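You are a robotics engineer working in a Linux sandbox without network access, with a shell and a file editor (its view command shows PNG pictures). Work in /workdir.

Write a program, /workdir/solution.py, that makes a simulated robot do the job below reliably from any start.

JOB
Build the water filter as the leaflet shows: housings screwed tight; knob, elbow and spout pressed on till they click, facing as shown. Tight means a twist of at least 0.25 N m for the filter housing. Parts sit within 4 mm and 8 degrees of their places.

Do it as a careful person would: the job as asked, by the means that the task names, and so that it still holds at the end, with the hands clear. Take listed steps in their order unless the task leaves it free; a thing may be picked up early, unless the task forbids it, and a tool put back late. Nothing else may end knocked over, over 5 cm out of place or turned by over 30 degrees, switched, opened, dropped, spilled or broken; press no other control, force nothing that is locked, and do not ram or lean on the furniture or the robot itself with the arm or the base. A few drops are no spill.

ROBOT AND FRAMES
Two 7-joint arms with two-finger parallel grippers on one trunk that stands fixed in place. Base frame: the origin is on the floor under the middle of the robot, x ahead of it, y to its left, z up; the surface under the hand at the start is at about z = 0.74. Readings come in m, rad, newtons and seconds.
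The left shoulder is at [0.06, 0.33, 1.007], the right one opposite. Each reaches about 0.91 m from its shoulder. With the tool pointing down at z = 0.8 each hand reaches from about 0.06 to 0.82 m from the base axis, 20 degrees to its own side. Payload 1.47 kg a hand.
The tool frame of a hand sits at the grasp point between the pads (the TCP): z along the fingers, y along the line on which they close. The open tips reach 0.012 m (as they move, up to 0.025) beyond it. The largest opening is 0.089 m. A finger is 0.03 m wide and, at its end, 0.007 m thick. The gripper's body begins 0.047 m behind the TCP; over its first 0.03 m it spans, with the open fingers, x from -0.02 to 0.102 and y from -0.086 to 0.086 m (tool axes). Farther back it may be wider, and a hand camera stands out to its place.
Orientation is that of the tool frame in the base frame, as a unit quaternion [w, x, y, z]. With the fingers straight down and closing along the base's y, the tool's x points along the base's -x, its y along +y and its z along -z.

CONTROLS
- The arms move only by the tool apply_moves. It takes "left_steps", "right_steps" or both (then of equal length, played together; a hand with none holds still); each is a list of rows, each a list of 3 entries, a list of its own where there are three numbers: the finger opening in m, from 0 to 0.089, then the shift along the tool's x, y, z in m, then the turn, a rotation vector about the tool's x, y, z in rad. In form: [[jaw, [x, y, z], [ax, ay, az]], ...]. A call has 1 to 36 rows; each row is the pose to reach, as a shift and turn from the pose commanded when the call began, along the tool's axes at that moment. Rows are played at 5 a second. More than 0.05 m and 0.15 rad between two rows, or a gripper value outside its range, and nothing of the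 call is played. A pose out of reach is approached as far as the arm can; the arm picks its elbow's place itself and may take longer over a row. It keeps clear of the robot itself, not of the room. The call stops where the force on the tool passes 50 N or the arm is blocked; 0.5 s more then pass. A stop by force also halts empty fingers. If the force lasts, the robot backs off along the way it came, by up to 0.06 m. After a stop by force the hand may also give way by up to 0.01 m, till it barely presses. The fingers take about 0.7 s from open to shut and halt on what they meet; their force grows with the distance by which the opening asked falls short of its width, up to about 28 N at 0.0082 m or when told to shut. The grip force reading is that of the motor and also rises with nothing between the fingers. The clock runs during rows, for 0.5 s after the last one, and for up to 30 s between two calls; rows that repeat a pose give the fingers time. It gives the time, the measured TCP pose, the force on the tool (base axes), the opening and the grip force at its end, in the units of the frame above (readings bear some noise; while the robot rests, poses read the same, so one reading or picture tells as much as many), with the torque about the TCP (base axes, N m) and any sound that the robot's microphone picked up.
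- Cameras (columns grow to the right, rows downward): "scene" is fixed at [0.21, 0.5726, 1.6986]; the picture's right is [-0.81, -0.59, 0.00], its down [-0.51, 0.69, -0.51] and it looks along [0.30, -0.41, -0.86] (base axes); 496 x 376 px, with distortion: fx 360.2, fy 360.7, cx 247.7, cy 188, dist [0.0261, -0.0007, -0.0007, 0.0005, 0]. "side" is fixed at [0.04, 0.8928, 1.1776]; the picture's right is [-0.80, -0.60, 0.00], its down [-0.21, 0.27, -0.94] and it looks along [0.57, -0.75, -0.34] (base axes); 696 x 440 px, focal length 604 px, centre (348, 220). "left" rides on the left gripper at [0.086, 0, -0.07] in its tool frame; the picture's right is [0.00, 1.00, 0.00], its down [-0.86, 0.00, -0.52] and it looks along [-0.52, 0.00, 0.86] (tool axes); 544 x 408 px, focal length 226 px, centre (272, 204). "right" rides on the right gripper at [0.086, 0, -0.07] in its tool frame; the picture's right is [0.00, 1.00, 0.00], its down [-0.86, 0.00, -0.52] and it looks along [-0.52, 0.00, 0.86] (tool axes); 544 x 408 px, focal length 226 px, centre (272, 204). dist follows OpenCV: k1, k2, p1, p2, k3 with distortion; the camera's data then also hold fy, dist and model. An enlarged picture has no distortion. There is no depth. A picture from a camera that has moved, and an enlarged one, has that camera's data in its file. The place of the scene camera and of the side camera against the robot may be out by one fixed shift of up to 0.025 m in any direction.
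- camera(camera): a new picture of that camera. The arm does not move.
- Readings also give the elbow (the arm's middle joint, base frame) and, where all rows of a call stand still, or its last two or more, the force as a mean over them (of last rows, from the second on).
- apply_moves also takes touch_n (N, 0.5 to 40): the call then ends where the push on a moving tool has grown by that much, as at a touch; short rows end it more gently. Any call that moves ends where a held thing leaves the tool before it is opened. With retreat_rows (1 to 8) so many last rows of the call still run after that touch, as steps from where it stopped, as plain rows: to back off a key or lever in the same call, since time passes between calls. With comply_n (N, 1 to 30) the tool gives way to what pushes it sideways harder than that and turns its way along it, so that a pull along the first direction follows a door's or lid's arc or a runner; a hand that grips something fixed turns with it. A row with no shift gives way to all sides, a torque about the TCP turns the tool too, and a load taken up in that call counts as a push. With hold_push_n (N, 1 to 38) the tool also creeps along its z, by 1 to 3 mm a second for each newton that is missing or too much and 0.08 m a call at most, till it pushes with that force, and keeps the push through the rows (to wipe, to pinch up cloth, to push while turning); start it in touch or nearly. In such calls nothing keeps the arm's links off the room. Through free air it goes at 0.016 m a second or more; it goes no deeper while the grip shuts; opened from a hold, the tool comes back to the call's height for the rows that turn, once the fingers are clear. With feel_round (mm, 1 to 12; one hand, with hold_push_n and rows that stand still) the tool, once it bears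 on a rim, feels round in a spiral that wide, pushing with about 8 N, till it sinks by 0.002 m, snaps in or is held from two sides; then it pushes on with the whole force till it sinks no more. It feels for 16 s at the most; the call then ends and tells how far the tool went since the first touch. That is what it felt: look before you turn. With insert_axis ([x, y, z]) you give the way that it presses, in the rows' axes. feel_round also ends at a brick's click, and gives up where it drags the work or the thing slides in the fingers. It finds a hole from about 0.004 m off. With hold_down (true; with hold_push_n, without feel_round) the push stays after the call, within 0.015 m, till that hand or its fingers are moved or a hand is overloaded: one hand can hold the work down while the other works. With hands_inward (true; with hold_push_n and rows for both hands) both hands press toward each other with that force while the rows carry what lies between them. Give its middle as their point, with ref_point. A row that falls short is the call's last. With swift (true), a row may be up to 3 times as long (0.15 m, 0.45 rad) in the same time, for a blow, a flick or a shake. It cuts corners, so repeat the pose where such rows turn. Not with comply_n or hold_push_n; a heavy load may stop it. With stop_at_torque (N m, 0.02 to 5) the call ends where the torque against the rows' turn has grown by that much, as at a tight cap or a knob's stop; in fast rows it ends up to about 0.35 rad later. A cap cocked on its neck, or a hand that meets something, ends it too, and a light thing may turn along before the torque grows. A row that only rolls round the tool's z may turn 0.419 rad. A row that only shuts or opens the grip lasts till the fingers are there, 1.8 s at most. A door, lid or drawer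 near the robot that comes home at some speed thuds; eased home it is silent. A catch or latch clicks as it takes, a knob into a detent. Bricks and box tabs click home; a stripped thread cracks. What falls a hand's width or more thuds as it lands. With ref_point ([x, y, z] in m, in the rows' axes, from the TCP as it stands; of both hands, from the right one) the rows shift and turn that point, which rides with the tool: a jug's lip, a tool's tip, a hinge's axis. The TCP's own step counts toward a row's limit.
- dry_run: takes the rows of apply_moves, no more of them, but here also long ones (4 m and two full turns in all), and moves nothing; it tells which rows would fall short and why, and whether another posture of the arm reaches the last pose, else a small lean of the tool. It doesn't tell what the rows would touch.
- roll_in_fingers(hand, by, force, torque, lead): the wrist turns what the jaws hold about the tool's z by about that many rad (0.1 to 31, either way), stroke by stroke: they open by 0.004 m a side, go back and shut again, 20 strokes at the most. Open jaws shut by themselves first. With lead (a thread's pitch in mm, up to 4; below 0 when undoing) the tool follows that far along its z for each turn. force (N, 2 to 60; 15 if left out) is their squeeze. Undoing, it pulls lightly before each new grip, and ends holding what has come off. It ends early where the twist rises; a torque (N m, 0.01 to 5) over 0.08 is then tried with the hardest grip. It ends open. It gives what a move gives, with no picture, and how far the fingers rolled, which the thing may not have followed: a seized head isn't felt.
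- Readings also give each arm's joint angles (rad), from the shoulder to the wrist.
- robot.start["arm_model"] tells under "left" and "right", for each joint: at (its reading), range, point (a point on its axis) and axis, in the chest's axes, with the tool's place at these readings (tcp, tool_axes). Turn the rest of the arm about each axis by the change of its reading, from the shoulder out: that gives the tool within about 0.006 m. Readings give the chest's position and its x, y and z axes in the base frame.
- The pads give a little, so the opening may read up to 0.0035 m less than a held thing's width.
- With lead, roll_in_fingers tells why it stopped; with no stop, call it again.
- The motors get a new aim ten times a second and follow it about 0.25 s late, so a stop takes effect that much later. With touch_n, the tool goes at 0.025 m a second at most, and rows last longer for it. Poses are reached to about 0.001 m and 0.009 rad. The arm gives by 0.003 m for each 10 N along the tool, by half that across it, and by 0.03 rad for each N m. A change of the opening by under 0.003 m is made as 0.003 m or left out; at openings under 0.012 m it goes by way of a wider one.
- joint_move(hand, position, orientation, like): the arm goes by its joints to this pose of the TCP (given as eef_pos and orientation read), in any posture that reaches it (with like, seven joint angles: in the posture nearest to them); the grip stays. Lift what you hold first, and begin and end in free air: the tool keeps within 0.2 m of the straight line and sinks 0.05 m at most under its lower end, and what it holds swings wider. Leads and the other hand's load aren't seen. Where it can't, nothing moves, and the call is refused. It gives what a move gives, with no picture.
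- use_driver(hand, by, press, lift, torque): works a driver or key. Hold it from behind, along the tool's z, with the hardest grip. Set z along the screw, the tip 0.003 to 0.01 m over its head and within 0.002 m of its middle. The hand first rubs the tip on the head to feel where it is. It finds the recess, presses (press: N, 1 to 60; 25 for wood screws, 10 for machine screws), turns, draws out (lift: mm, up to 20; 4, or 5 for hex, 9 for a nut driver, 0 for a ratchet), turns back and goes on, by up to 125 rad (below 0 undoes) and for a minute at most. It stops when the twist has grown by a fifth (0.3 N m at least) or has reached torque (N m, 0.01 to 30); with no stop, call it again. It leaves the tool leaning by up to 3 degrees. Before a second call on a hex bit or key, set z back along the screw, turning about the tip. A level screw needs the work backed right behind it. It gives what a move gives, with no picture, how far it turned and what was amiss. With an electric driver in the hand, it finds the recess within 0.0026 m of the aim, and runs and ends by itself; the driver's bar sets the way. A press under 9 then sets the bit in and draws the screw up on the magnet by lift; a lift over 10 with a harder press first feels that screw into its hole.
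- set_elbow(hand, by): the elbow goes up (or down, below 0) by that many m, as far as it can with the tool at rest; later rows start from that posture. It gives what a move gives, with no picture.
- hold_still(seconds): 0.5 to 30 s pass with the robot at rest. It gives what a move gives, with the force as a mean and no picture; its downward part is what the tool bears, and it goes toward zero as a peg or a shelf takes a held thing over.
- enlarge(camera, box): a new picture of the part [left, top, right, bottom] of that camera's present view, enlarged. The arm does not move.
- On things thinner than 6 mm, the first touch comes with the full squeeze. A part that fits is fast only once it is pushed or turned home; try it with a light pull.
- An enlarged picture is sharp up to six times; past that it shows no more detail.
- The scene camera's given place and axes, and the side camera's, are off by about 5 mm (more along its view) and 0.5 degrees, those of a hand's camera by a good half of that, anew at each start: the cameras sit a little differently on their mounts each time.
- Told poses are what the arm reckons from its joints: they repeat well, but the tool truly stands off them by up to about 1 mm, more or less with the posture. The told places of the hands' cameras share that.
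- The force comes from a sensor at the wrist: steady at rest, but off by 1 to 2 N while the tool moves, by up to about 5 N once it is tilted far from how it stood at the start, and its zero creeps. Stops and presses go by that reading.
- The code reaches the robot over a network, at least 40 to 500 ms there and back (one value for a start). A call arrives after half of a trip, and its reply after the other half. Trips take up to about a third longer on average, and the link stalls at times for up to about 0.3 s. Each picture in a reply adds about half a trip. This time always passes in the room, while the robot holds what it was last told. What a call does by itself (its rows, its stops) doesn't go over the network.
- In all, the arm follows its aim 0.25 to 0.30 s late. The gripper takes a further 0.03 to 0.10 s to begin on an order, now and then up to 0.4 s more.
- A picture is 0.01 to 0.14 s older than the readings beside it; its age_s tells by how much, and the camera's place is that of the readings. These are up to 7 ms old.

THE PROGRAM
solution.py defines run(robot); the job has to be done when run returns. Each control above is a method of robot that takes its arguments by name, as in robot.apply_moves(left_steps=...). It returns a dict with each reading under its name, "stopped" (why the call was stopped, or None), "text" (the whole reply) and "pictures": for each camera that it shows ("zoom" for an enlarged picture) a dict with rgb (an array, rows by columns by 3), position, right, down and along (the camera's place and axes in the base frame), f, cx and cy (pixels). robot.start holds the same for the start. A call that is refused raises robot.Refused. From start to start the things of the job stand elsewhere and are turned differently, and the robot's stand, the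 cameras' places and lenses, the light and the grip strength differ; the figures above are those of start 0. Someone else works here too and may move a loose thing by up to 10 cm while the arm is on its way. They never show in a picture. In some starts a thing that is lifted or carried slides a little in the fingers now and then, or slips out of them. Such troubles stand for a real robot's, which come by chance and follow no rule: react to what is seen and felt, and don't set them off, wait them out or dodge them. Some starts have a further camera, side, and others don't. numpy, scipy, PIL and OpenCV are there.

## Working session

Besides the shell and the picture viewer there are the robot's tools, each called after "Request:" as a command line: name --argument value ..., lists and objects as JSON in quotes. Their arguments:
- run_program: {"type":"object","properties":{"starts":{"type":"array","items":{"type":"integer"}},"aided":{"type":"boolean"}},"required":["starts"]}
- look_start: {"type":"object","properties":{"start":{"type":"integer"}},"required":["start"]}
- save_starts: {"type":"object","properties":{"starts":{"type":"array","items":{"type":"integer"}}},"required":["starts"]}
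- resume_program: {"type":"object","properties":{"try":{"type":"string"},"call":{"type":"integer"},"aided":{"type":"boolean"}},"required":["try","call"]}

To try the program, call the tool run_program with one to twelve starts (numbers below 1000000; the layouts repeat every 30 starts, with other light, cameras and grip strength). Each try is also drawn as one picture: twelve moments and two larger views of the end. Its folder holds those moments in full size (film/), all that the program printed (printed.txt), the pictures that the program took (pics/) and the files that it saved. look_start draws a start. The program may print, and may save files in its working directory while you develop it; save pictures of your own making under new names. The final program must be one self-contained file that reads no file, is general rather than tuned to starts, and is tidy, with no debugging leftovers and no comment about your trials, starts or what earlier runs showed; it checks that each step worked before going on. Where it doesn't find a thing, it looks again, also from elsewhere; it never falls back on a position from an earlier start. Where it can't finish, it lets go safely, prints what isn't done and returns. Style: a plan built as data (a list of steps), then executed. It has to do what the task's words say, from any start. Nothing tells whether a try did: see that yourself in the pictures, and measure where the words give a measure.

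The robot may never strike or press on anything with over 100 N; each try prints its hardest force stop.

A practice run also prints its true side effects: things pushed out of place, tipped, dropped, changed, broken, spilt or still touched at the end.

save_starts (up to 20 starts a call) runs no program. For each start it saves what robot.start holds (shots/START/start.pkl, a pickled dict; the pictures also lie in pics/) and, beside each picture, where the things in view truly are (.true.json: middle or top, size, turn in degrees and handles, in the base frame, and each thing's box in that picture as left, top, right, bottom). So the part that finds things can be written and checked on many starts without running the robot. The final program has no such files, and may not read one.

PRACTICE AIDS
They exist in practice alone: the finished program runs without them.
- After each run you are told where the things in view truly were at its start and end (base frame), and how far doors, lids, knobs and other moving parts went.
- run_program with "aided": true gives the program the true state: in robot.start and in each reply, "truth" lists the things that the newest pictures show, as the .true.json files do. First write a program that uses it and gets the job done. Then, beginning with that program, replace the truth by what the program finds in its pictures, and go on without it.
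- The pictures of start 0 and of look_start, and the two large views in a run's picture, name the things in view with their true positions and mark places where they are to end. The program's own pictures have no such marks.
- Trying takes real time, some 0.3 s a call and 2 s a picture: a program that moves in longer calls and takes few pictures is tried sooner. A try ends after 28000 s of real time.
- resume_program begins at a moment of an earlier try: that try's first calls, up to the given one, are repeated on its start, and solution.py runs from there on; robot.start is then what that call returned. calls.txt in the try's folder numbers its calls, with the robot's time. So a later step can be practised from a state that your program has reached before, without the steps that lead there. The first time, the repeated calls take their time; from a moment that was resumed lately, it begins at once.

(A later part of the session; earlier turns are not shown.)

```bash
cd /workdir; cat src/00_head.py src/50_motion.py src/60_planning.py
```

```text
"""Build the water filter as its leaflet shows.

Every part has a simple solid model. The hand cameras find the parts by colour and
fit the models to the edges in the pictures; grips and paths are chosen against the
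same models. PLAN, at the end, lists the steps; each is checked before the next.
"""
from collections import namedtuple
from functools import lru_cache
from itertools import product

import cv2
import numpy as np
from scipy.ndimage import maximum_filter
from scipy.optimize import least_squares
from scipy.spatial import KDTree
from scipy.spatial.transform import Rotation

MM = 0.001
DEG = np.pi / 180
X, Y, Z = np.eye(3)
TABLE = 0.74


class Trouble(Exception):
    """A step did not go as planned; it may be tried again."""




# ---------------------------------------------------------------- moving

DOWNWARD = np.diag([-1.0, 1.0, -1.0, 1.0])
ROLL_LIMIT = 148 * DEG
ELBOW_UP = [-0.6, -0.5, 0.0, 2.3, 0.0, 1.35, -1.85]


def tool_pose(position, yaw):
    """Fingers straight down; at yaw 0 the camera is on the robot's side of them."""
    return pose(position) @ turn(Z, yaw) @ DOWNWARD


def raised(T, height):
    return shift(z=height) @ T


def drawn_back(T, height):
    """The tool at a height over T, come half from above and half along its fingers."""
    way = Z - T[:3, 2]
    return pose(way * height / way[2]) @ T


def dot(a, b):
    return (a * b).sum(-1, keepdims=True)


class Hand:
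    """One arm with its gripper and camera.

    pose is where the tool is, and aim where it was last sent: rows count from the aim.
    """

    def __init__(self, robot, side):
        self.robot, self.side = robot, side
        self.sign = 1 if side == "left" else -1
        self.shoulder = np.array(robot.start["chest position"]) + robot.start["arm_model"][side]["point"][0]
        self.home = tool_pose((0.33, 0.52 * self.sign, 1.05), 110 * DEG * self.sign)
        self.offset, self.lens_error, self.wood = np.eye(4), np.eye(4), None
        self.held, self.hold, self.grip = None, None, None
        self.shunned, self.clicked = [], False
        self.read(robot.start)
        self.aim, self.jaw = self.pose, min(self.opening, WIDEST)

    def read(self, reply):
        if self.side + "_eef_pos" in reply:
            axes = Rotation.from_quat(np.roll(reply[self.side + "_orientation"], -1)).as_matrix()
            self.pose = self.offset @ pose(reply[self.side + "_eef_pos"], axes)
            self.opening = reply[self.side + "_grip_width"]
            self.force = np.array(reply[self.side + "_wrist_force"])
            self.joints = reply[self.side + "_joint angles"]
        self.clicked |= "heard: snap" in reply["text"]
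        if self.held:
            self.held.pose = self.pose @ self.hold
        return reply

    def correct_by(self, offset):
        """Shift this arm's reckoning, so that both arms agree on where things are."""
        self.pose, self.aim, self.offset = offset @ self.pose, offset @ self.aim, offset @ self.offset

    def posture(self, T):
        """The wrist's middle as seen from the shoulder, its way outward, and the last joint's roll."""
        x, z = T[..., :3, 0], T[..., :3, 2]
        flange = T[..., :3, 3] - WRIST_BACK * z - self.shoulder
        outward = unit(flange - z * dot(flange, z))
        roll = np.arctan2(dot(np.cross(outward, x), z), dot(outward, x))[..., 0]
        return flange - WRIST_ASIDE * outward, outward, roll

    def with_roll(self, position, z, roll):
        outward = self.posture(frame(position, z, (0.3, 0.5, 0.8)))[1]
        return frame(position, z, outward) @ turn(Z, roll)

    def stretch(self, T):
        return np.linalg.norm(self.posture(T)[0], axis=-1) / (UPPER_ARM + FOREARM)

    def strain(self, T):
        """How awkward poses are for the arm; infinite where they are out of reach."""
        wrist, _, roll = self.posture(T)
        stretch, near = self.stretch(T), np.hypot(wrist[..., 0], wrist[..., 1])
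        cost = 3 * ramp(stretch, 0.9, 0.975) ** 2 + 2 * ramp(near, 0.22, 0.13) + ramp(abs(roll), 2.0, ROLL_LIMIT)
        for failed in self.shunned:
            cost = cost + 3 * (np.abs((T - failed) * (1, 1, 1, 10)).max((-1, -2)) < 0.4)
        return np.where((stretch > 0.975) | (near < 0.13) | (wrist[..., 0] < 0.06) | (abs(roll) > ROLL_LIMIT),
                        np.inf, cost)

    def between(self, A, B, step=0.048, swing=0.145):
        """Poses from A to B, B included, that never roll the wrist through its stop."""
        first, last = self.posture(A)[2], self.posture(B)[2]
        if A is self.aim:
            first = wrapped(first + self.sign * self.joints[6]) - self.sign * self.joints[6]
        axis, lean = unit(np.cross(A[:3, 2], B[:3, 2])), angle_between(A[:3, 2], B[:3, 2])
        count = max(1, int(np.ceil(distance(A, B) / step)))
        while True:
            poses = [self.with_roll(A[:3, 3] + s * (B[:3, 3] - A[:3, 3]),
                                    carry(turn(axis, s * lean), A[:3, 2]), first + s * (last - first))
                     for s in np.arange(1, count + 1) / count]
            worst = max(np.linalg.norm(rotation_vector(P, Q)) for P, Q in zip([A] + poses, poses))
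            if worst <= swing or count > 80:
                return poses
            count = max(count + 1, int(count * min(worst / swing, 2)))

    def play(self, poses, **options):
        """Go through the poses, in as many calls as they need; gives why it stopped, or None."""
        while poses:
            count, back = 1, inverse(self.aim)
            while count < min(len(poses), 36) and np.linalg.norm(rotation_vector(self.aim, poses[count])) < 2.9:
                count += 1
            rows = [[self.jaw, (back @ T)[:3, 3].tolist(), rotation_vector(self.aim, T).tolist()]
                    for T in poses[:count]]
            reply = self.read(self.robot.apply_moves(**{self.side + "_steps": rows}, **options))
            astray = (reply["stopped"] or "out of reach" in reply["text"] or "hold_push_n" in options
                      or (distance(self.pose, poses[count - 1]) > 6 * MM and np.linalg.norm(self.force) < 6))
            self.aim = self.pose if astray else poses[count - 1]
            if reply["stopped"]:
                return reply["stopped"]
            poses = poses[count:]
            if astray and poses:
                poses = self.between(self.aim, poses[0]) + poses[1:]
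        return None

    def go(self, T, step=0.048, rest=0, **options):
        return self.play(self.between(self.aim, T, step) + [T] * rest, **options)

    def go_exactly(self, T, **options):
        """Go to a pose, let the arm settle and correct what is left over."""
        for _ in range(3):
            if self.go(T, 0.02, rest=3, **options):
                raise Trouble(f"the {self.side} hand met something")
            if distance(self.pose, T) < 0.6 * MM and np.linalg.norm(rotation_vector(self.pose, T)) < 0.008:
                return
            self.aim = self.pose
        if distance(self.pose, T) > 2.5 * MM:
            raise Trouble(f"the {self.side} hand cannot reach its place")

    def set_jaw(self, opening):
        self.jaw = float(np.clip(opening, 0, WIDEST))
        self.play([self.aim])

    def raise_elbow(self):
        """Bring the elbow back over the arm, from where it has drifted; only at home."""
        orientation = np.roll(Rotation.from_matrix(self.home[:3, :3]).as_quat(), 1)
        self.read(self.robot.joint_move(hand=self.side, position=self.home[:3, 3].tolist(),
                                        orientation=orientation.tolist(), like=ELBOW_UP))
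        self.aim = self.pose

    def roll(self, angle, torque, lead):
        """Turn what stands between the fingers; gives how far they rolled and whether it went tight."""
        reply = self.read(self.robot.roll_in_fingers(hand=self.side, by=angle, force=25, torque=torque, lead=lead))
        self.aim, self.jaw = self.pose, min(self.opening, WIDEST)
        return abs(reply["fingers rolled"]), "torque asked for" in str(reply["stopped"])

    def picture(self, box):
        reply = self.read(self.robot.enlarge(camera=self.side, box=[int(round(b)) for b in box]))
        return View(self, reply["pictures"]["zoom"])

    def wide_view(self):
        return self.picture((78, 0, 466, 291))

    def view_of(self, points, margin):
        """An enlarged picture that holds the points and a margin (m) round them."""
        local = carry(inverse(self.pose @ CAMERA_MOUNT), np.atleast_2d(points))
        scale = 226.4 / np.maximum(local[:, 2:], 0.03)
        pixels = local[:, :2] * scale + (272, 204)
        low, high = (pixels - margin * scale).min(0), (pixels + margin * scale).max(0)
        half = np.array([4, 3]) * np.clip(np.ceil(max((high - low) / (8, 6))), 12, 68)
        middle = np.rint(np.clip((low + high) / 2, half, (544, 408) - half))
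        return self.picture(np.concatenate([middle - half, middle + half]))

    def viewpoint(self, point, height, turned, aside=(0, 0, 0)):
        """A pose that has the point in the picture, from as nearly overhead as the arm can."""
        outward = unit((point - self.shoulder) * (1, 1, 0))
        upright = tool_pose((0, 0, 0), heading(outward) + turned * self.sign)
        sight = carry(upright, (-np.sin(22 * DEG), 0, np.cos(22 * DEG)))
        for back in np.arange(0, 0.3, 0.02):
            way = back * outward - height * Z - aside
            T = (pose(point - way) @ turn(unit(np.cross(sight, way)), angle_between(sight, way))
                 @ upright @ pose(-CAMERA_MOUNT[:3, 3]))
            if self.stretch(T) < 0.95:
                break
        return T


# ---------------------------------------------------------------- choosing grips and paths

NEAR = 0.016
YAWS = np.arange(0, 360, 15)
SPINS = np.array([turn(Z, yaw * DEG) for yaw in YAWS])
Grip = namedtuple("Grip", "hold pitch width opening loose yaws cost")
Move = namedtuple("Move", "cost hand thing grip hold target")
Target = namedtuple("Target", "pose any_yaw mate depth upright_tool", defaults=(None, 0.0, False))


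@lru_cache(None)
def hand_points(millimetres):
    """Points over the hand at a jaw opening, and the room that each should be given."""
    fingers = [carry(s.pose, s.surface(4 * MM if k % 4 < 2 else 7 * MM))
               for k, s in enumerate(finger_solids(millimetres * MM))]
    points = np.vstack(fingers + [carry(s.pose, s.surface(11 * MM)) for s in HAND_BODY])
    return points, np.interp(points[:, 2], (-0.15, -0.05, 0), (12 * MM, 4 * MM, 0))


class Room:
    """The scene as obstacles."""

    def __init__(self, scene, but=()):
        self.obstacles = [(thing, thing.cloud.min(0) - NEAR - 0.01, thing.cloud.max(0) + NEAR + 0.01,
                           [(inverse(T @ s.pose), s) for T, s in thing.placed_solids()])
                          for thing in scene.things if thing not in but]

    def gaps(self, points, margins):
        """The least distance from the points to the table (under None) and to each thing near them."""
        gaps, low, high = {None: (points[:, 2] - margins).min() - TABLE}, points.min(0), points.max(0)
        for thing, first, last, solids in self.obstacles:
            if (first < high).all() and (last > low).all():
                near = ((points > first) & (points < last)).all(1)
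                if near.any():
                    gaps[thing] = min((s.depth(carry(back, points[near])) - margins[near]).min() for back, s in solids)
        return gaps

    def hand_gaps(self, T, opening, load=None):
        points, margins = hand_points(round(opening / MM))
        if load is not None:
            points, margins = np.vstack([points, load]), np.concatenate([margins, np.zeros(len(load))])
        return self.gaps(carry(T, points), margins)

    def crowding(self, T, opening, meant=()):
        """A cost for bringing the hand down to T; infinite if it would touch something.

        The first of the things meant is the one that is lifted straight up from there.
        """
        gaps = {}
        for P, lifted in ([(drawn_back(T, height), ()) for height in (0, 0.012, 0.03, 0.055)]
                          + [(raised(T, height), meant[:1]) for height in (0.02, 0.045) if T[2, 2] > -0.99]):
            for thing, gap in self.hand_gaps(P, opening).items():
                if thing not in lifted:
                    gaps[thing] = min(gap, gaps.get(thing, 1))
                    if gap < 0.5 * MM and (thing is None or thing.kind.sure):
                        return np.inf
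        return sum(2 * ramp(gap, 3 * MM, 0) ** 2 if thing is None or thing in meant or thing.kind in (BASE, RACK, STAND)
                   else 5 * ramp(gap, NEAR, 0) ** 3 for thing, gap in gaps.items())

    def path(self, hand, goal, opening):
        """Poses that take the hand and what it holds to the goal, as low as is clear."""
        load = carry(hand.hold, hand.held.kind.cloud) if hand.held else None
        ends = [self.hand_gaps(T, opening, load) for T in (hand.aim, goal)]
        routes = [[goal]]
        for rise, back in product((0, 0.03, 0.06, 0.1, 0.15, 0.2, 0.26), (0, 0.07)):
            top = max(hand.aim[2, 3], goal[2, 3]) + rise
            routes.append([pose(-back * unit((T[:3, 3] - hand.shoulder) * (1, 1, 0))) @ raised(T, top - T[2, 3])
                           for T in (hand.aim, goal)] + [goal])
        best = (-np.inf, None)
        for route in routes:
            poses, here = [], hand.aim
            for corner in route:
                if distance(here, corner) > MM or corner is goal:
                    poses, here = poses + hand.between(here, corner, 0.04), corner
            worst = 0.0 if hand.stretch(np.array(poses)).max() < max(0.99, hand.stretch(goal) + 0.005) else -0.004
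            for A, B in zip([hand.aim] + poses, poses):
                for T in hand.between(A, B, 0.021, 0.1):
                    gaps = self.hand_gaps(T, opening, load)
                    worst = min([worst] + [gap - min(NEAR, *(end.get(thing, 1) - MM for end in ends))
                                           for thing, gap in gaps.items()])
                if worst < best[0]:
                    break
            if worst > best[0]:
                best = (worst, poses)
            if worst >= 0:
                break
        return best[1]


def grips(width, span, wanted, pitches, tips, aside=0, yaws=YAWS, slack=14, loosen=9, spin=0, corner=None):
    """Ways to grip across a part's upright axis, in mm and degrees.

    The pads are to cover a wanted length of the span of heights. tips lists the heights at which
    the axis may pass the fingers' ends; a pitch of 90 grips the side, and one of 180 the foot.
    """
    result, axis = [], np.arange(span[0] + 0.5, span[1])[:, None] * Z * MM
    reach = tip_reach(width * MM)
    for pitch, tip in product(pitches, tips):
        slant = min(abs(pitch), 180 - abs(pitch))
        corners = (0,) if slant in (0, 90) else (0, 7, 13) if slant <= 30 else (0, -4, -8)
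        for off, deep in product(corners if corner is None else [corner], (3, 6, 11) if slant == 90 else (0,)):
            height, side = (tip, np.sign(pitch)) if abs(pitch) <= 90 else (sum(span) - tip, -np.sign(pitch))
            hold = (turn(Z, spin * DEG) @ shift(0, aside * MM, height * MM) @ DOWNWARD @ turn(Y, pitch * DEG)
                    @ shift(side * off * MM, 0, deep * MM - reach))
            x, _, z = carry(inverse(hold), axis).T
            covered = np.sum((np.abs(x) < PAD_HALF) & (z < reach) & (z > reach - 36 * MM))
            if covered >= 0.45 * wanted:
                cost = 6 * max(1 - covered / wanted, 0) + 0.04 * abs(off) + (3 / deep if deep else 0)
                result.append(Grip(hold, pitch, width * MM, min((width + slack) * MM, WIDEST),
                                   (width + loosen) * MM, yaws, cost))
    return result


SLIGHT, STEEP = (0, -10, 10, -20, 20, -30, 30), (-40, 40, -50, 50, -60, 60)
SIDEWAYS, FROM_FOOT = (-90, 90), (-130, 130, -140, 140)
GRIPS = {RING: [grip for side in (-1, 1) for width, pitches, tips, corner in (
                    (10.5, [0], (-1, 0.7), 0), (7.8, (-10, 10), [0.2], 5), (6.2, (-20, 20), [0], 9.5))
                for grip in grips(width, (0, 4), 3.3, pitches, tips, side * (28 - width / 2),
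                                  slack=19.5 - width, loosen=15 - width, corner=corner)],
         PLUG: grips(30, (8, 18), 8, SLIGHT + STEEP + FROM_FOOT, (9.5, 11, 12.5)),
         HOUSING: grips(52, (13, 98), 28, SLIGHT + STEEP + FROM_FOOT, (66, 52))
         + grips(52, (13, 98), 28, SIDEWAYS, (45, 65)),
         KNOB: grips(28, (0, 19), 13, SLIGHT + STEEP + FROM_FOOT, (3, 6, 9)) + grips(28, (0, 19), 13, SIDEWAYS, (9,)),
         CUP: grips(55, (0, 20), 11, SLIGHT, (7, 10, 13)),
         GRATE: grips(55, (5, 15), 8, SLIGHT, (6.5, 8, 10)),
         ELBOW: grips(19, (16, 40), 20, SLIGHT + STEEP[:2], (19, 22), yaws=(90, 270))
         + [grip for side, spin, (pitches, tips) in product((-1, 1), (-9.6, 0, 9.6),
                                                            ((SLIGHT + STEEP, (22, 25)), (SIDEWAYS, (28,))))
            for grip in grips(39.5, (27, 37), 9, pitches, tips, side * 10.3, (90 - side * 90,), spin=spin)],
         SPOUT: grips(9.4, (31, 100), 17, STEEP[2:], (47,), yaws=(90, 270), slack=16),
         **dict.fromkeys(CARTRIDGES.values(), grips(35, (0, 74), 28, SLIGHT + STEEP + FROM_FOOT, (44, 30))
                         + grips(35, (0, 74), 28, SIDEWAYS, (37,)))}


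def best_move(hand, thing, target, scene):
    """The cheapest grip with which a hand can take a thing to a target, or None."""
    choice = [grip for grip in GRIPS[thing.kind] if grip.pitch == 0 or not target.upright_tool]
    holds = SPINS @ np.array([grip.hold for grip in choice])[:, None]
    tools = np.stack([thing.pose @ holds, target.pose @ holds])
    rooms = (Room(scene), Room(scene, [thing]))
    lean, slant = np.arccos(np.clip(-tools[..., 2, 2], -1, 1)), np.abs(tools[..., 2, 1])
    costs = hand.strain(tools) + (lean / (30 * DEG)) ** 2 + (slant / 0.25) ** 2
    costs[(lean > 72 * DEG) | (slant > 0.4)] = np.inf
    costs[0] += [np.where(np.isin(YAWS, grip.yaws), grip.cost, np.inf) for grip in choice]
    unchecked = np.full(costs.shape, 0.4)
    while True:
        at_start, at_goal = costs + unchecked
        total = at_start + (at_goal.min(1, keepdims=True) if target.any_yaw else at_goal)
        g, a = np.unravel_index(total.argmin(), total.shape)
        b = at_goal[g].argmin() if target.any_yaw else a
        if not np.isfinite(total[g, a]):
            return None
        if not unchecked[0, g, a] and not unchecked[1, g, b]:
            return Move(total[g, a] + 2 * distance(thing.pose, target.pose), hand, thing, choice[g], holds[g, a],
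                        target._replace(pose=target.pose @ SPINS[b] @ SPINS[a].T))
        end, k, opening = (0, a, choice[g].opening) if unchecked[0, g, a] else (1, b, choice[g].loose)
        costs[end, g, k] += rooms[end].crowding(tools[end, g, k], opening, (thing, target.mate))
        unchecked[end, g, k] = 0


def free_spots(scene, thing, count):
    """Clear places on the table, well apart, if possible where both hands reach."""
    spots = np.array(list(product(np.arange(0.31, 0.66, 0.015), np.arange(-0.45, 0.46, 0.015))))
    taken = np.vstack([other.cloud[:, :2] for other in scene.things if other is not thing])
    room = KDTree(taken).query(spots)[0] - thing.kind.reach
    merit = np.minimum(room, 0.05) - 0.12 * np.abs(spots[:, 1]) - 0.1 * np.abs(spots[:, 0] - 0.42)
    merit[room < 0.01] -= 1
    for _ in range(count):
        spot = spots[merit.argmax()]
        merit[np.linalg.norm(spots - spot, axis=1) < 0.09] -= 2
        yield shift(*spot, TABLE)


def find_route(hands, thing, target, scene):
    """The cheapest list of moves that brings a thing to the target, or [] if there is none.

    On the way the thing may be laid down anew, and stood up: on the table, or loosely in its seat.
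    """
    def leg(start, goal):
        actual, thing.pose = thing.pose, start
        moves = [best_move(hand, thing, goal, scene) for hand in hands]
        thing.pose = actual
        return min(filter(None, moves), key=lambda move: move.cost, default=None)

    def direct(start):
        return list(filter(None, [leg(start, target)]))

    def by_way_of(stops, onward, start):
        firsts = sorted(filter(None, (leg(start, stop) for stop in stops)), key=lambda move: move.cost)
        best = []
        for first in firsts:
            if route_cost([first]) + 4 < route_cost(best):
                rest = onward(first.target.pose)
                best = min(best, rest and [first] + rest, key=route_cost)
        return best

    def standing_up(start):
        best = direct(start)
        return best if route_cost(best) < 11 else min(best, by_way_of(standing, direct, start), key=route_cost)

    spots, kind = list(free_spots(scene, thing, 4)), thing.kind
    standing = [Target(spot, True) for spot in spots] if kind.round else [target._replace(any_yaw=True)]
    lying = [Target(spot @ turn(Z, yaw * DEG - heading(rest[:3, 2])) @ rest, kind.round)
             for spot in spots[:3] for rest in kind.rests if abs(rest[2, 2]) < 0.3 for yaw in (130, 180, 230)]
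    best = standing_up(thing.pose)
    return best if route_cost(best) < 24 else min(best, by_way_of(lying, standing_up, thing.pose), key=route_cost)


def route_cost(moves):
    return sum(move.cost + 4 for move in moves) if moves else np.inf
```

```bash
cd /workdir; cat src/30_parts.py src/47_scene.py; cat exp/e16.py exp/dbg.py
```

```text
# ---------------------------------------------------------------- the parts

class Kind:
    """The shape of a part, upright as it is built in, and the ways it can lie on a top.

    Hints are shapes that only tell which colour is to be seen there.
    """

    def __init__(self, name, solids, rests=(), round_=True, hints=(), sure=True):
        self.name, self.solids, self.round, self.sure = name, solids, round_, sure
        self.cloud = np.vstack([carry(s.pose, s.surface(7 * MM)) for s in solids])
        self.centre = (self.cloud.min(0) + self.cloud.max(0)) / 2
        self.reach = np.linalg.norm(self.cloud - self.centre, axis=1).max()
        self.height = self.cloud[:, 2].max()
        self.rests = [self.resting(R) for R in rests]
        tinted = [s for s in (*solids, *hints) if s.colour]
        self.colours = [(colour, np.vstack([carry(s.pose, s.filling()) for s in tinted if s.colour == colour]))
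                        for colour in sorted({s.colour for s in tinted})]

    def resting(self, R):
        """The pose, turned by R, that has its middle over the origin and rests on z = 0."""
        middle = carry(R, self.centre)
        lowest = min(carry(R @ s.pose, s.surface(1.5 * MM))[:, 2].min() for s in self.solids)
        return shift(-middle[0], -middle[1], -lowest) @ R


class Thing:
    def __init__(self, kind, T):
        self.kind, self.pose = kind, T
        self.built_in = False

    @property
    def middle(self):
        return carry(self.pose, self.kind.centre)

    @property
    def cloud(self):
        return carry(self.pose, self.kind.cloud)

    @property
    def lean(self):
        return angle_between(self.pose[:3, 2], Z)

    def placed_solids(self):
        return [(self.pose, solid) for solid in self.kind.solids]


def spout_solids():
    bend = np.linspace(0, np.pi, 11)
    course = [(0, 0, 31)] + [(35.5 * np.cos(a) - 35.5, 0, 106 + 35.5 * np.sin(a)) for a in bend]
    course = np.array(course + [(-71, 0, 92)], float)
    pipe = [Tube(4.6, 0, np.linalg.norm(b - a), at=a, axis=b - a, edges="sides", colour="busy")
            for a, b in zip(course, course[1:])]
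    return [Tube(5.5, -14, 0, edges=""), Tube(8.8, 0, 31)] + pipe


UPRIGHT, ON_SIDE, UPSIDE_DOWN = np.eye(4), turn(Y, 90 * DEG), turn(Y, 180 * DEG)
DECK = 32
NECKS = [(0, 85), (0, 0), (0, -85)]
INLET, OUTLET, VALVE, CUP_SEAT = (-71, 100), (10, -165), (-71.3, -85), (-61.2, -165)

BASE = Kind("base", [Block((-98, 46), (-196, 126), (0, DECK), colour="white")]
            + [Tube(22, 0, 14.5, 19.8, at=(*at, DECK), colour="dark") for at in NECKS]
            + [Tube(7, 0, 17, at=(*at, DECK), edges="") for at in NECKS]
            + [Tube(12, 0, 17, 5.8, at=(*at, DECK), colour="dark") for at in (INLET, OUTLET)]
            + [Tube(9.8, 0, 2, at=(*VALVE, DECK)), Tube(3.5, 2, 16, at=(*VALVE, DECK), edges=""),
               Tube(31.5, 0, 5.5, 28.7, at=(*CUP_SEAT, DECK), edges="")], [UPRIGHT], round_=False)
RING = Kind("sealing ring", [Hoop(28, 0, 4, 22.5, colour="red")], [UPRIGHT])
CARTRIDGES = {name: Kind(name + " cartridge", [Tube(17.5, 0, 74, 7.7, colour=side)], [UPRIGHT, ON_SIDE],
                         hints=[Tube(17.5, 72, 74, 7.7, colour=top)])
              for name, side, top in (("white", "pale", "white"), ("black", "dark", "grey"), ("blue", "blue", "blue"))}
PLUG = Kind("end plug", [Tube(7, 0, 8), Tube(15, 8, 18, colour="green", bevel=0.5)],
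            [UPRIGHT, UPSIDE_DOWN, turn(Y, 45 * DEG)])
HOUSING = Kind("filter housing", [Tube(28.5, 0, 13, 24, colour="dark"),
                                  Tube(26, 13, 98, colour="glass", bevel=1)],
               [UPRIGHT, turn(Y, 91.7 * DEG), UPSIDE_DOWN])
KNOB = Kind("tap knob", [Tube(14, 0, 19, colour="dark", bevel=0.6)], [UPRIGHT, ON_SIDE])
ELBOW = Kind("inlet elbow", [Tube(5.5, 0, 16, colour="blue", bevel=0.6),
                             Tube(9.5, 16, 39.5, colour="blue", bevel=0.1),
                             Tube(7.3, 39.5, 42, edges="top"),
                             Tube(6.5, 8, 17, at=(0, 0, 32), axis=Y, colour="blue", bevel=0.1),
                             Tube(4.5, 17, 30, at=(0, 0, 32), axis=Y, colour="blue", bevel=0.6)],
             [turn(Y, side * 90 * DEG) @ turn(Z, -side * 9.6 * DEG) for side in (1, -1)], round_=False)
CUP = Kind("drip cup", [Tube(28, 0, 20, 25.3, colour="dark"), Tube(25.3, 0, 2, colour="dark", edges="")], [UPRIGHT])
GRATE = Kind("drip grate", [Tube(24.8, 0, 5, edges=""), Tube(28, 5, 13, edges=""),
                            Tube(27.2, 13, 15, colour="grey", edges="top")], [UPRIGHT])
SPOUT = Kind("spout", spout_solids(), [turn(X, 90 * DEG), turn(X, -90 * DEG)], round_=False)

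BOARD = 11.7
RACK = Kind("ring rack", [Block((-34, 34), (-126, 126), (0, BOARD), edges="top")]
            + [Block((side * 13, side * 35), (y - 3, y + 3), (BOARD, 20))
               for side in (-1, 1) for y in (-85, 0, 85)], round_=False)
STAND = Kind("spout stand", [Block((-45, 45), (-35, 125), (0, BOARD), edges="top"),
                             Tube(10, BOARD, 25), Tube(10, BOARD, 25, 5.8, at=(0, 90, 0))], round_=False)
IN_STAND = shift(z=25 * MM)
SLOPE = turn(Y, -55 * DEG)
LEAFLET = Kind("leaflet", [Block((0, 320), (-210, 210), (-3, 0), SLOPE, edges="top"),
                           Block((0, 180), (-210, 210), (0, 3))], round_=False,
               hints=[Block((5, 90), (-230, 230), (-1, 0), SLOPE, "grey"),
                      Block((-16, -6), (-210, 210), (0, 1), colour="wood")]
               + [Block((0, 90), (side * 218, side * 230), (-1, 0), SLOPE, "wood") for side in (-1, 1)])


# ---------------------------------------------------------------- what is where

EVERY_YAW = np.arange(0, 360, 15) * DEG
FACING = np.arange(-30, 31, 5) * DEG
SURE, CLEAR, SEEN = 0.4, 0.4, 0.3
LOOSE_KINDS = [*CARTRIDGES.values(), *[PLUG] * 3, *[HOUSING] * 3, KNOB, ELBOW, CUP, GRATE]


def overlap(a, b):
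    """How deep the surface of one thing lies inside the other."""
    if np.linalg.norm(a.middle - b.middle) > a.kind.reach + b.kind.reach:
        return 0.0
    points = carry(a.pose, np.vstack([a.kind.cloud, a.kind.centre]))
    return -min(s.depth(carry(inverse(b.pose @ s.pose), points)).min() for s in b.kind.solids)


class Scene:
    """The things on the table, as last seen."""

    def __init__(self):
        self.things = []

    def every(self, *kinds):
        return [thing for thing in self.things if thing.kind in kinds]

    def screens(self, but=()):
        """The solids that can hide things; the clear housings do not count."""
        return [pair for thing in self.things if thing not in but for pair in thing.placed_solids()
                if pair[1].colour != "glass"]

    def floor(self, point):
        """The height of the top on which a thing would rest at this point."""
        for thing in self.every(BASE, RACK, STAND):
            plate = thing.kind.solids[0]
            if (np.abs(carry(inverse(thing.pose @ plate.pose), point)[:2]) < plate.half[:2]).all():
                return thing.pose[2, 3] + 2 * plate.half[2]
        return TABLE

    def candidates(self, kind, colours, views, count, but=(), rests=None, yaws=EVERY_YAW):
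        """Examined poses for a kind, at the places that its colours suggest."""
        finds, others = [], [thing for thing in self.things if thing not in but]
        left = {False: count, True: 3}
        for poses in colours.places(kind, rests or [shift(z=TABLE) @ T for T in kind.rests], yaws):
            rise = 0 if rests or not poses else self.floor(carry(poses[0], kind.centre)) - TABLE
            poses = [shift(z=rise) @ T for T in poses if left[rise > 0]]
            poses = [T for T in poses if all(overlap(Thing(kind, T), other) < 8 * MM for other in others)]
            if poses:
                finds.append(examine(kind, poses, views, self.screens(but)))
                left[rise > 0] -= 1
            if not left[False]:
                break
        return finds

    def claim(self, wanted, finds):
        """Give the best finds that do not overlap to the things wanted; gives those left without.

        The grate comes last, as its plain outline fits the cup too.
        """
        wanted, taken = list(wanted), []
        for find in sorted(finds, key=lambda find: (find.kind is GRATE, -find.score)):
            here = Thing(find.kind, find.pose)
            suitors = [thing for thing in wanted if thing.kind is find.kind]
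            apart = all(max(overlap(here, t), overlap(t, here)) < 4 * MM and distance(t.pose, here.pose) > 0.012
                        for t in taken)
            if find.score > (SEEN if find.kind is BASE else SURE) and suitors and apart:
                thing = min(suitors, key=lambda thing: np.linalg.norm(thing.middle - here.middle))
                thing.pose = find.pose
                wanted.remove(thing)
                taken.append(thing)
        self.things += [thing for thing in taken if thing not in self.things]
        return wanted

    def search(self, wanted, views, area=WORK_AREA, **how):
        """Look for the things in the pictures; gives those that were not found."""
        if not wanted:
            return []
        colours = ColourMap(views, area, [p for t in self.every(LEAFLET) for p in t.placed_solids()])
        kinds = [thing.kind for thing in wanted]
        finds = [find for kind in dict.fromkeys(kinds)
                 for find in self.candidates(kind, colours, views, kinds.count(kind) + 4, wanted, **how)]
        return self.claim(wanted, finds)

    def take_stock(self, views):
        """Find whatever is still missing, the large things first; gives the names of those not found."""
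        def lacking(kinds):
            return [Thing(kind, np.eye(4)) for kind in dict.fromkeys(kinds)
                    for _ in range(kinds.count(kind) - len(self.every(kind)))]

        missing = []
        for kinds, height in (([RING] * 3, 20 * MM), ([LEAFLET], 0), ([SPOUT], 25 * MM)):
            missing += self.search(lacking(kinds), views, rests=[shift(z=TABLE + height)], yaws=FACING)
        rings, spouts = sorted(self.every(RING), key=lambda ring: ring.middle[1]), self.every(SPOUT)
        if len(rings) == 3 and not self.every(RACK):
            across = np.cross(rings[2].middle - rings[0].middle, Z)
            self.things.append(Thing(RACK, frame((*rings[1].middle[:2], TABLE), Z, across)))
            for ring in rings:
                ring.pose = frame(ring.pose[:3, 3], Z, across)
        if spouts and not self.every(STAND):
            self.things.append(Thing(STAND, locate(STAND, spouts[0].pose @ inverse(IN_STAND), views,
                                                   (2, 2, 0, 0, 0, 6))[0]))
        missing += self.search(lacking(LOOSE_KINDS), views)
        return [thing.kind.name for thing in missing]

    def note_clutter(self, views):
        """Box in whatever else stands on the table: places that no picture shows as wood or as a known thing."""
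        colours = ColourMap(views, screens=[pair for thing in self.things for pair in thing.placed_solids()])
        heights = np.zeros(colours.shape)
        for z in np.arange(0.006, 0.25, 0.012):
            solid = (colours.level("other", TABLE + z) > 0.8) & (heights > z - 0.02)
            heights[solid] = z + 0.006
        tall = cv2.morphologyEx((heights > 0.03).astype(np.uint8), cv2.MORPH_OPEN, np.ones((5, 5), np.uint8))
        count, labels = cv2.connectedComponents(tall)
        for label in range(1, count):
            cells = np.argwhere(labels == label)
            centre, size, angle = cv2.minAreaRect((colours.corner + CELL * cells).astype(np.float32) / MM)
            box = Block((-size[0] / 2, size[0] / 2), (-size[1] / 2, size[1] / 2), (0, heights[labels == label].max() / MM))
            self.things.append(Thing(Kind("other thing", [box], sure=False), shift(*np.array(centre) * MM, TABLE) @ turn(Z, angle * DEG)))

def ring_state(worker, hand, seat, tag):
    v = hand.view_of(carry(seat, RING.cloud), 0.015)
    scr = worker.scene.screens(worker.scene.every(RING))
    T, s = fit(RING, seat, [v], (1,1,0,0,0,0), screens=scr)
    c = seat[:3,3]; t = min([t for t in _state['truth'] if t['name']=='sealing ring'], key=lambda t: np.linalg.norm(t['centre']-c))
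    log('RING', tag, 'v%d' % v.number, 'sup %.2f' % s, mm((T-seat)[:2,3]), 'truth', mm(t['centre']-c), t['tilt'])
    return t['centre'][2] < 0.776
def upright_over(worker, hand, seat, z, opening, yaws=YAWS):
    room = Room(worker.scene, worker.scene.every(RING))
    return min((tool_pose(carry(seat, (0, 0, z + tip_reach(opening))), yaw * DEG) for yaw in yaws), key=lambda T: hand.strain(T) + room.crowding(raised(T, 0.004), opening))
def spread(worker, hand, seat):
    T = upright_over(worker, hand, seat, 15.3*MM, 0.02)
    hand.set_jaw(0.015)
    worker.travel(hand, raised(T, 0.03)); hand.go_exactly(raised(T, 0.012))
    log('spread touch', hand.go(raised(T, -0.002), 0.002, touch_n=2), mm(hand.pose[2,3]-T[2,3]))
    hand.go(raised(hand.aim, 0.0008))
    hand.set_jaw(0.024); hand.set_jaw(0.015)
    hand.go(raised(T, 0.06), 0.015)
def smooth(worker, hand, seat):
    T = upright_over(worker, hand, seat, 4*MM, 0.047)
    worker.travel(hand, raised(T, 0.04), 0.047); hand.go_exactly(raised(T, 0.022))
    log('smooth touch', hand.go(raised(T, -0.002), 0.003, touch_n=3), mm(hand.pose[2,3]-T[2,3]))
    hand.go(raised(T, 0.07), 0.015)
def weigh(hand):
    hand.play([hand.aim]*4); return hand.force.copy()
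def run(robot):
    worker = Worker(robot); worker.survey(); scene = worker.scene; base = scene.every(BASE)[0]
    rng = np.random.default_rng(int(abs(base.pose[1,3])*1e6))
    for step, off in zip(PLAN[:3], (0, 2.0, 3.5)):
      try:
        seat = base.pose @ step.seat; a = rng.uniform(0, 6.28)
        target = Target(pose(around(np.array(a))*off*MM) @ raised(seat, step.short*MM), True, base, 0)
        route = min((find_route(worker.hands, t, target, scene) for t in scene.every(RING) if not t.built_in), key=route_cost)
        move = route[0]; move.thing.built_in = True
        worker.take(move); worker.put(move.hand, move.target); hand = move.hand
        worker.let_go(hand, seat)
        if not ring_state(worker, hand, seat, 'off%.1f' % off):
            spread(worker, hand, seat)
            if not ring_state(worker, hand, seat, 'spread'):
                smooth(worker, hand, seat); ring_state(worker, hand, seat, 'smooth')
      except Trouble as e:
        print(e); worker.lost.clear(); worker.recover(); worker.lost.clear()
    step = PLAN[-1]; spout = scene.every(SPOUT)[0]
    target = Target(raised(base.pose @ step.seat, step.short*MM), False, base, step.depth*MM)
    move = find_route(worker.hands, spout, target, scene)[0]; hand = move.hand
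    plain = Worker.lift
    def path(how, T0, top, n):
        pivot = pose(spout.pose[:3,3]); out = []
        for k in range(1, n+1):
            z = top*k/n
            if how == 'twist': D = turn(Z, 0.33*np.sin(k*2*np.pi/16)*(k<n))
            elif how == 'rock': D = turn(X, 1.5*DEG*np.sin(k*np.pi/2)*(k<n)) @ turn(Y, 1.5*DEG*np.cos(k*np.pi/2)*(k<n))
            elif how == 'shake': D = shift(0.0006*np.cos(k*np.pi/2)*(k<n), 0.0006*np.sin(k*np.pi/2)*(k<n))
            else: D = np.eye(4)
            out.append(raised(pivot @ D @ inverse(pivot) @ T0, z))
        return out
    for how, n in [('plain',1),('plain',12),('twist',32),('rock',16),('shake',16)]*2:
        Worker.lift = lambda self, hand: None
        try: worker.take(move)
        except Trouble as e: print(e); break
        T0 = hand.aim; F0 = weigh(hand)
        hand.play(path(how, T0, 0.011, n)); F1 = weigh(hand)
        log('PULL', how, n, (F1-F0).round(2))
        hand.go(T0, 0.002); worker.let_go(hand, T0 @ hand.hold)
    Worker.lift = lambda self, hand: None
    worker.take(move); T0 = hand.aim; F0 = weigh(hand)
    hand.play(path('twist', T0, 0.016, 32)); F1 = weigh(hand); log('PULL final', (F1-F0).round(2))
    if F1[2]-F0[2] < -1.2: print('bound'); return
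    hand.go(raised(hand.aim, 0.02), 0.012)
    worker.put(hand, move.target); click_in(worker, hand, base.pose @ step.seat)
    print('clicked', worker.sight(spout, hand.view_of(spout.cloud, 0.02), 5))


# ---- development hooks
import pickle, time, glob, os, traceback
np.set_printoptions(precision=4, suppress=True, linewidth=250)
_views = []; _log = open('log.txt', 'w'); _state = dict(calls=0, t=0, truth=None, known={})
def log(*a): print('[%d %.0fs]' % (_state['calls'], _state['t']), *a, file=_log, flush=True)
_print = print
def print(*a, **k):
    if 'file' not in k: log('PRINT', *a)
    _print(*a, **k)
def mm(v): return (np.asarray(v)*1000).round(1)
_oldpic = Hand.picture
def _pic(self, box):
    v = _oldpic(self, box)
    _views.append(None); v.number = len(_views)
    w = _state.get('worker')
    pickle.dump(dict(side=self.side, opening=v.opening, lens=self.lens_error, offset=self.offset, wood=self.wood, truth=_state['truth'], call=_state['calls'],
        held=self.held and self.held.kind.name, hold=self.hold, things=w and [(t.kind.name, t.pose, t.built_in) for t in w.scene.things],
        pic=dict(rgb=(v.rgb*255).round().astype('u1'), position=v.told[:3,3], right=v.told[:3,0], down=v.told[:3,1], along=v.told[:3,2], f=v.focal, cx=v.principal[0]+.5, cy=v.principal[1]+.5)), open('v%03d.pkl' % v.number, 'wb'))
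    return v
Hand.picture = _pic
_oldread = Hand.read
def _read(self, reply):
    r = _oldread(self, reply)
    if reply is not self.robot.start:
        _state['calls'] += 1; _state['text'] = reply['text']
        _state['t'] = reply.get('time', _state['t'])
        if reply.get('truth'): _state['truth'] = reply['truth']
        if self.side + '_eef_pos' in reply:
            extra = [l for l in reply['text'].split('\n')[1:] if any(k in l for k in ('reach', 'sound', 'heard', 'click', 'felt', 'feel', 'rolled', 'thud', 'since'))]
            st = str(reply['stopped'] or '').replace('the force on the tool changed by as much as was asked', 'TOUCH')[:90]
            log('  .', self.side[0], self.pose[:3,3], 'w%.1f' % (self.opening*1000), 'F', self.force.round(1), 'J3 %.1f J7 %.1f' % (self.joints[2], self.joints[6]), st, *[e[:170] for e in extra])
    return r
Hand.read = _read
def _wrap(cls, name, show):
    old = getattr(cls, name)
    def new(self, *a, **k):
        return show(old, self, *a, **k)
    setattr(cls, name, new)
_oldlocate = locate
def locate(kind, T, views, spans, screens=(), pivot=None):
    R, s = _oldlocate(kind, T, views, spans, screens, pivot)
    if len(views) == 1 and _state.get('surveyed'):
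        log('locate v%d' % views[0].number, kind.name, 'HELD' if pivot is not None else '', 'sup %.2f col %.2f' % (s, colour_fit(kind, R, views, screens)), 'moved', mm(carry(R, kind.centre)-carry(T, kind.centre)), (T[:3,:3]@rotation_vector(T, R)/DEG).round(1), _truth(kind, R))
    return R, s
def _truth(kind, T):
    c = carry(T, kind.centre); ts = [t for t in _state['truth'] or [] if t['name'] == kind.name]
    if not ts: return ''
    t = min(ts, key=lambda t: np.linalg.norm(t['centre']-c)); return 'TRUTH-est %s tilt %s yaw %s' % (mm(t['centre']-c), t['tilt'], t['yaw'])
def _held(old, self, hand, view):
    b = hand.hold; s = old(self, hand, view); c = hand.held.kind.centre
    log('held v%d' % view.number, hand.held.kind.name, s, 'moved', mm(carry(hand.hold, c)-carry(b, c)), (b[:3,:3]@rotation_vector(b, hand.hold)/DEG).round(1), _truth(hand.held.kind, hand.held.pose)); return s
_wrap(Worker, 'sight_held', _held)
def _cal(old, self, hand, base):
    s = old(self, hand, base); L = hand.lens_error
    log('calibrated', hand.side, s[:3,3], mm(L[:3,3]), mm(rotation_vector(np.eye(4), L))); return s
_wrap(Worker, 'calibrate', _cal)
def _survey(old, self):
    r = old(self); _state['surveyed'] = True; log('SCENE', [(t.kind.name[:8], t.middle.round(3).tolist()) for t in self.scene.things]); return r
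_wrap(Worker, 'survey', _survey)
def _lower(old, self, hand, T, depth):
    r = old(self, hand, T, depth); log('LOWERED', hand.held.kind.name, bool(r), mm(hand.pose[:3,3]-T[:3,3])); return r
_wrap(Worker, 'lower', _lower)
def describe(m):
    if not m: return 'none'
    h=m.hold; P=m.thing.pose@h; G=m.target.pose@h
    f=lambda T:'yaw%d lean%d'%(heading(-T[:3,0])/DEG,angle_between(T[:3,2],-Z)/DEG)
    return '%s %s c%.1f g%.1f w%.0f p%d [%s>%s] to %s'%(m.thing.kind.name,m.hand.side[0],m.cost,m.grip.cost,m.grip.width*1000,m.grip.pitch,f(P),f(G),m.target.pose[:3,3].round(3))
def _take(old, self, move):
    log('TAKE', move.thing.middle.round(3), describe(move)); return old(self, move)
_wrap(Worker, 'take', _take)
def _init(old, self, robot):
    _state['worker'] = self; _print(os.getcwd()); old(self, robot)
_wrap(Worker, '__init__', _init)
def _claim(old, self, wanted, finds):
    r = old(self, wanted, finds)
    log('claim', ' | '.join('%s %.2f %s z%.1f' % (f.kind.name[:9], f.score, carry(f.pose, f.kind.centre).round(3), f.pose[2,2]) for f in sorted(finds, key=lambda f: -f.score) if f.score > 0.25), 'LEFT', [t.kind.name for t in r]); return r
_wrap(Scene, 'claim', _claim)

def _play(old, self, poses, **k):
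    r = old(self, poses, **k)
    if poses and not r and 'hold_push_n' not in k and distance(self.pose, poses[-1]) > 0.004 and np.linalg.norm(self.force) < 6: log('SHORT', mm(poses[-1][:3,3]-self.pose[:3,3]), np.round(self.joints,2), _state.get('text','')[:300].replace('\n',' '))
    return r
_wrap(Hand, 'play', _play)
```

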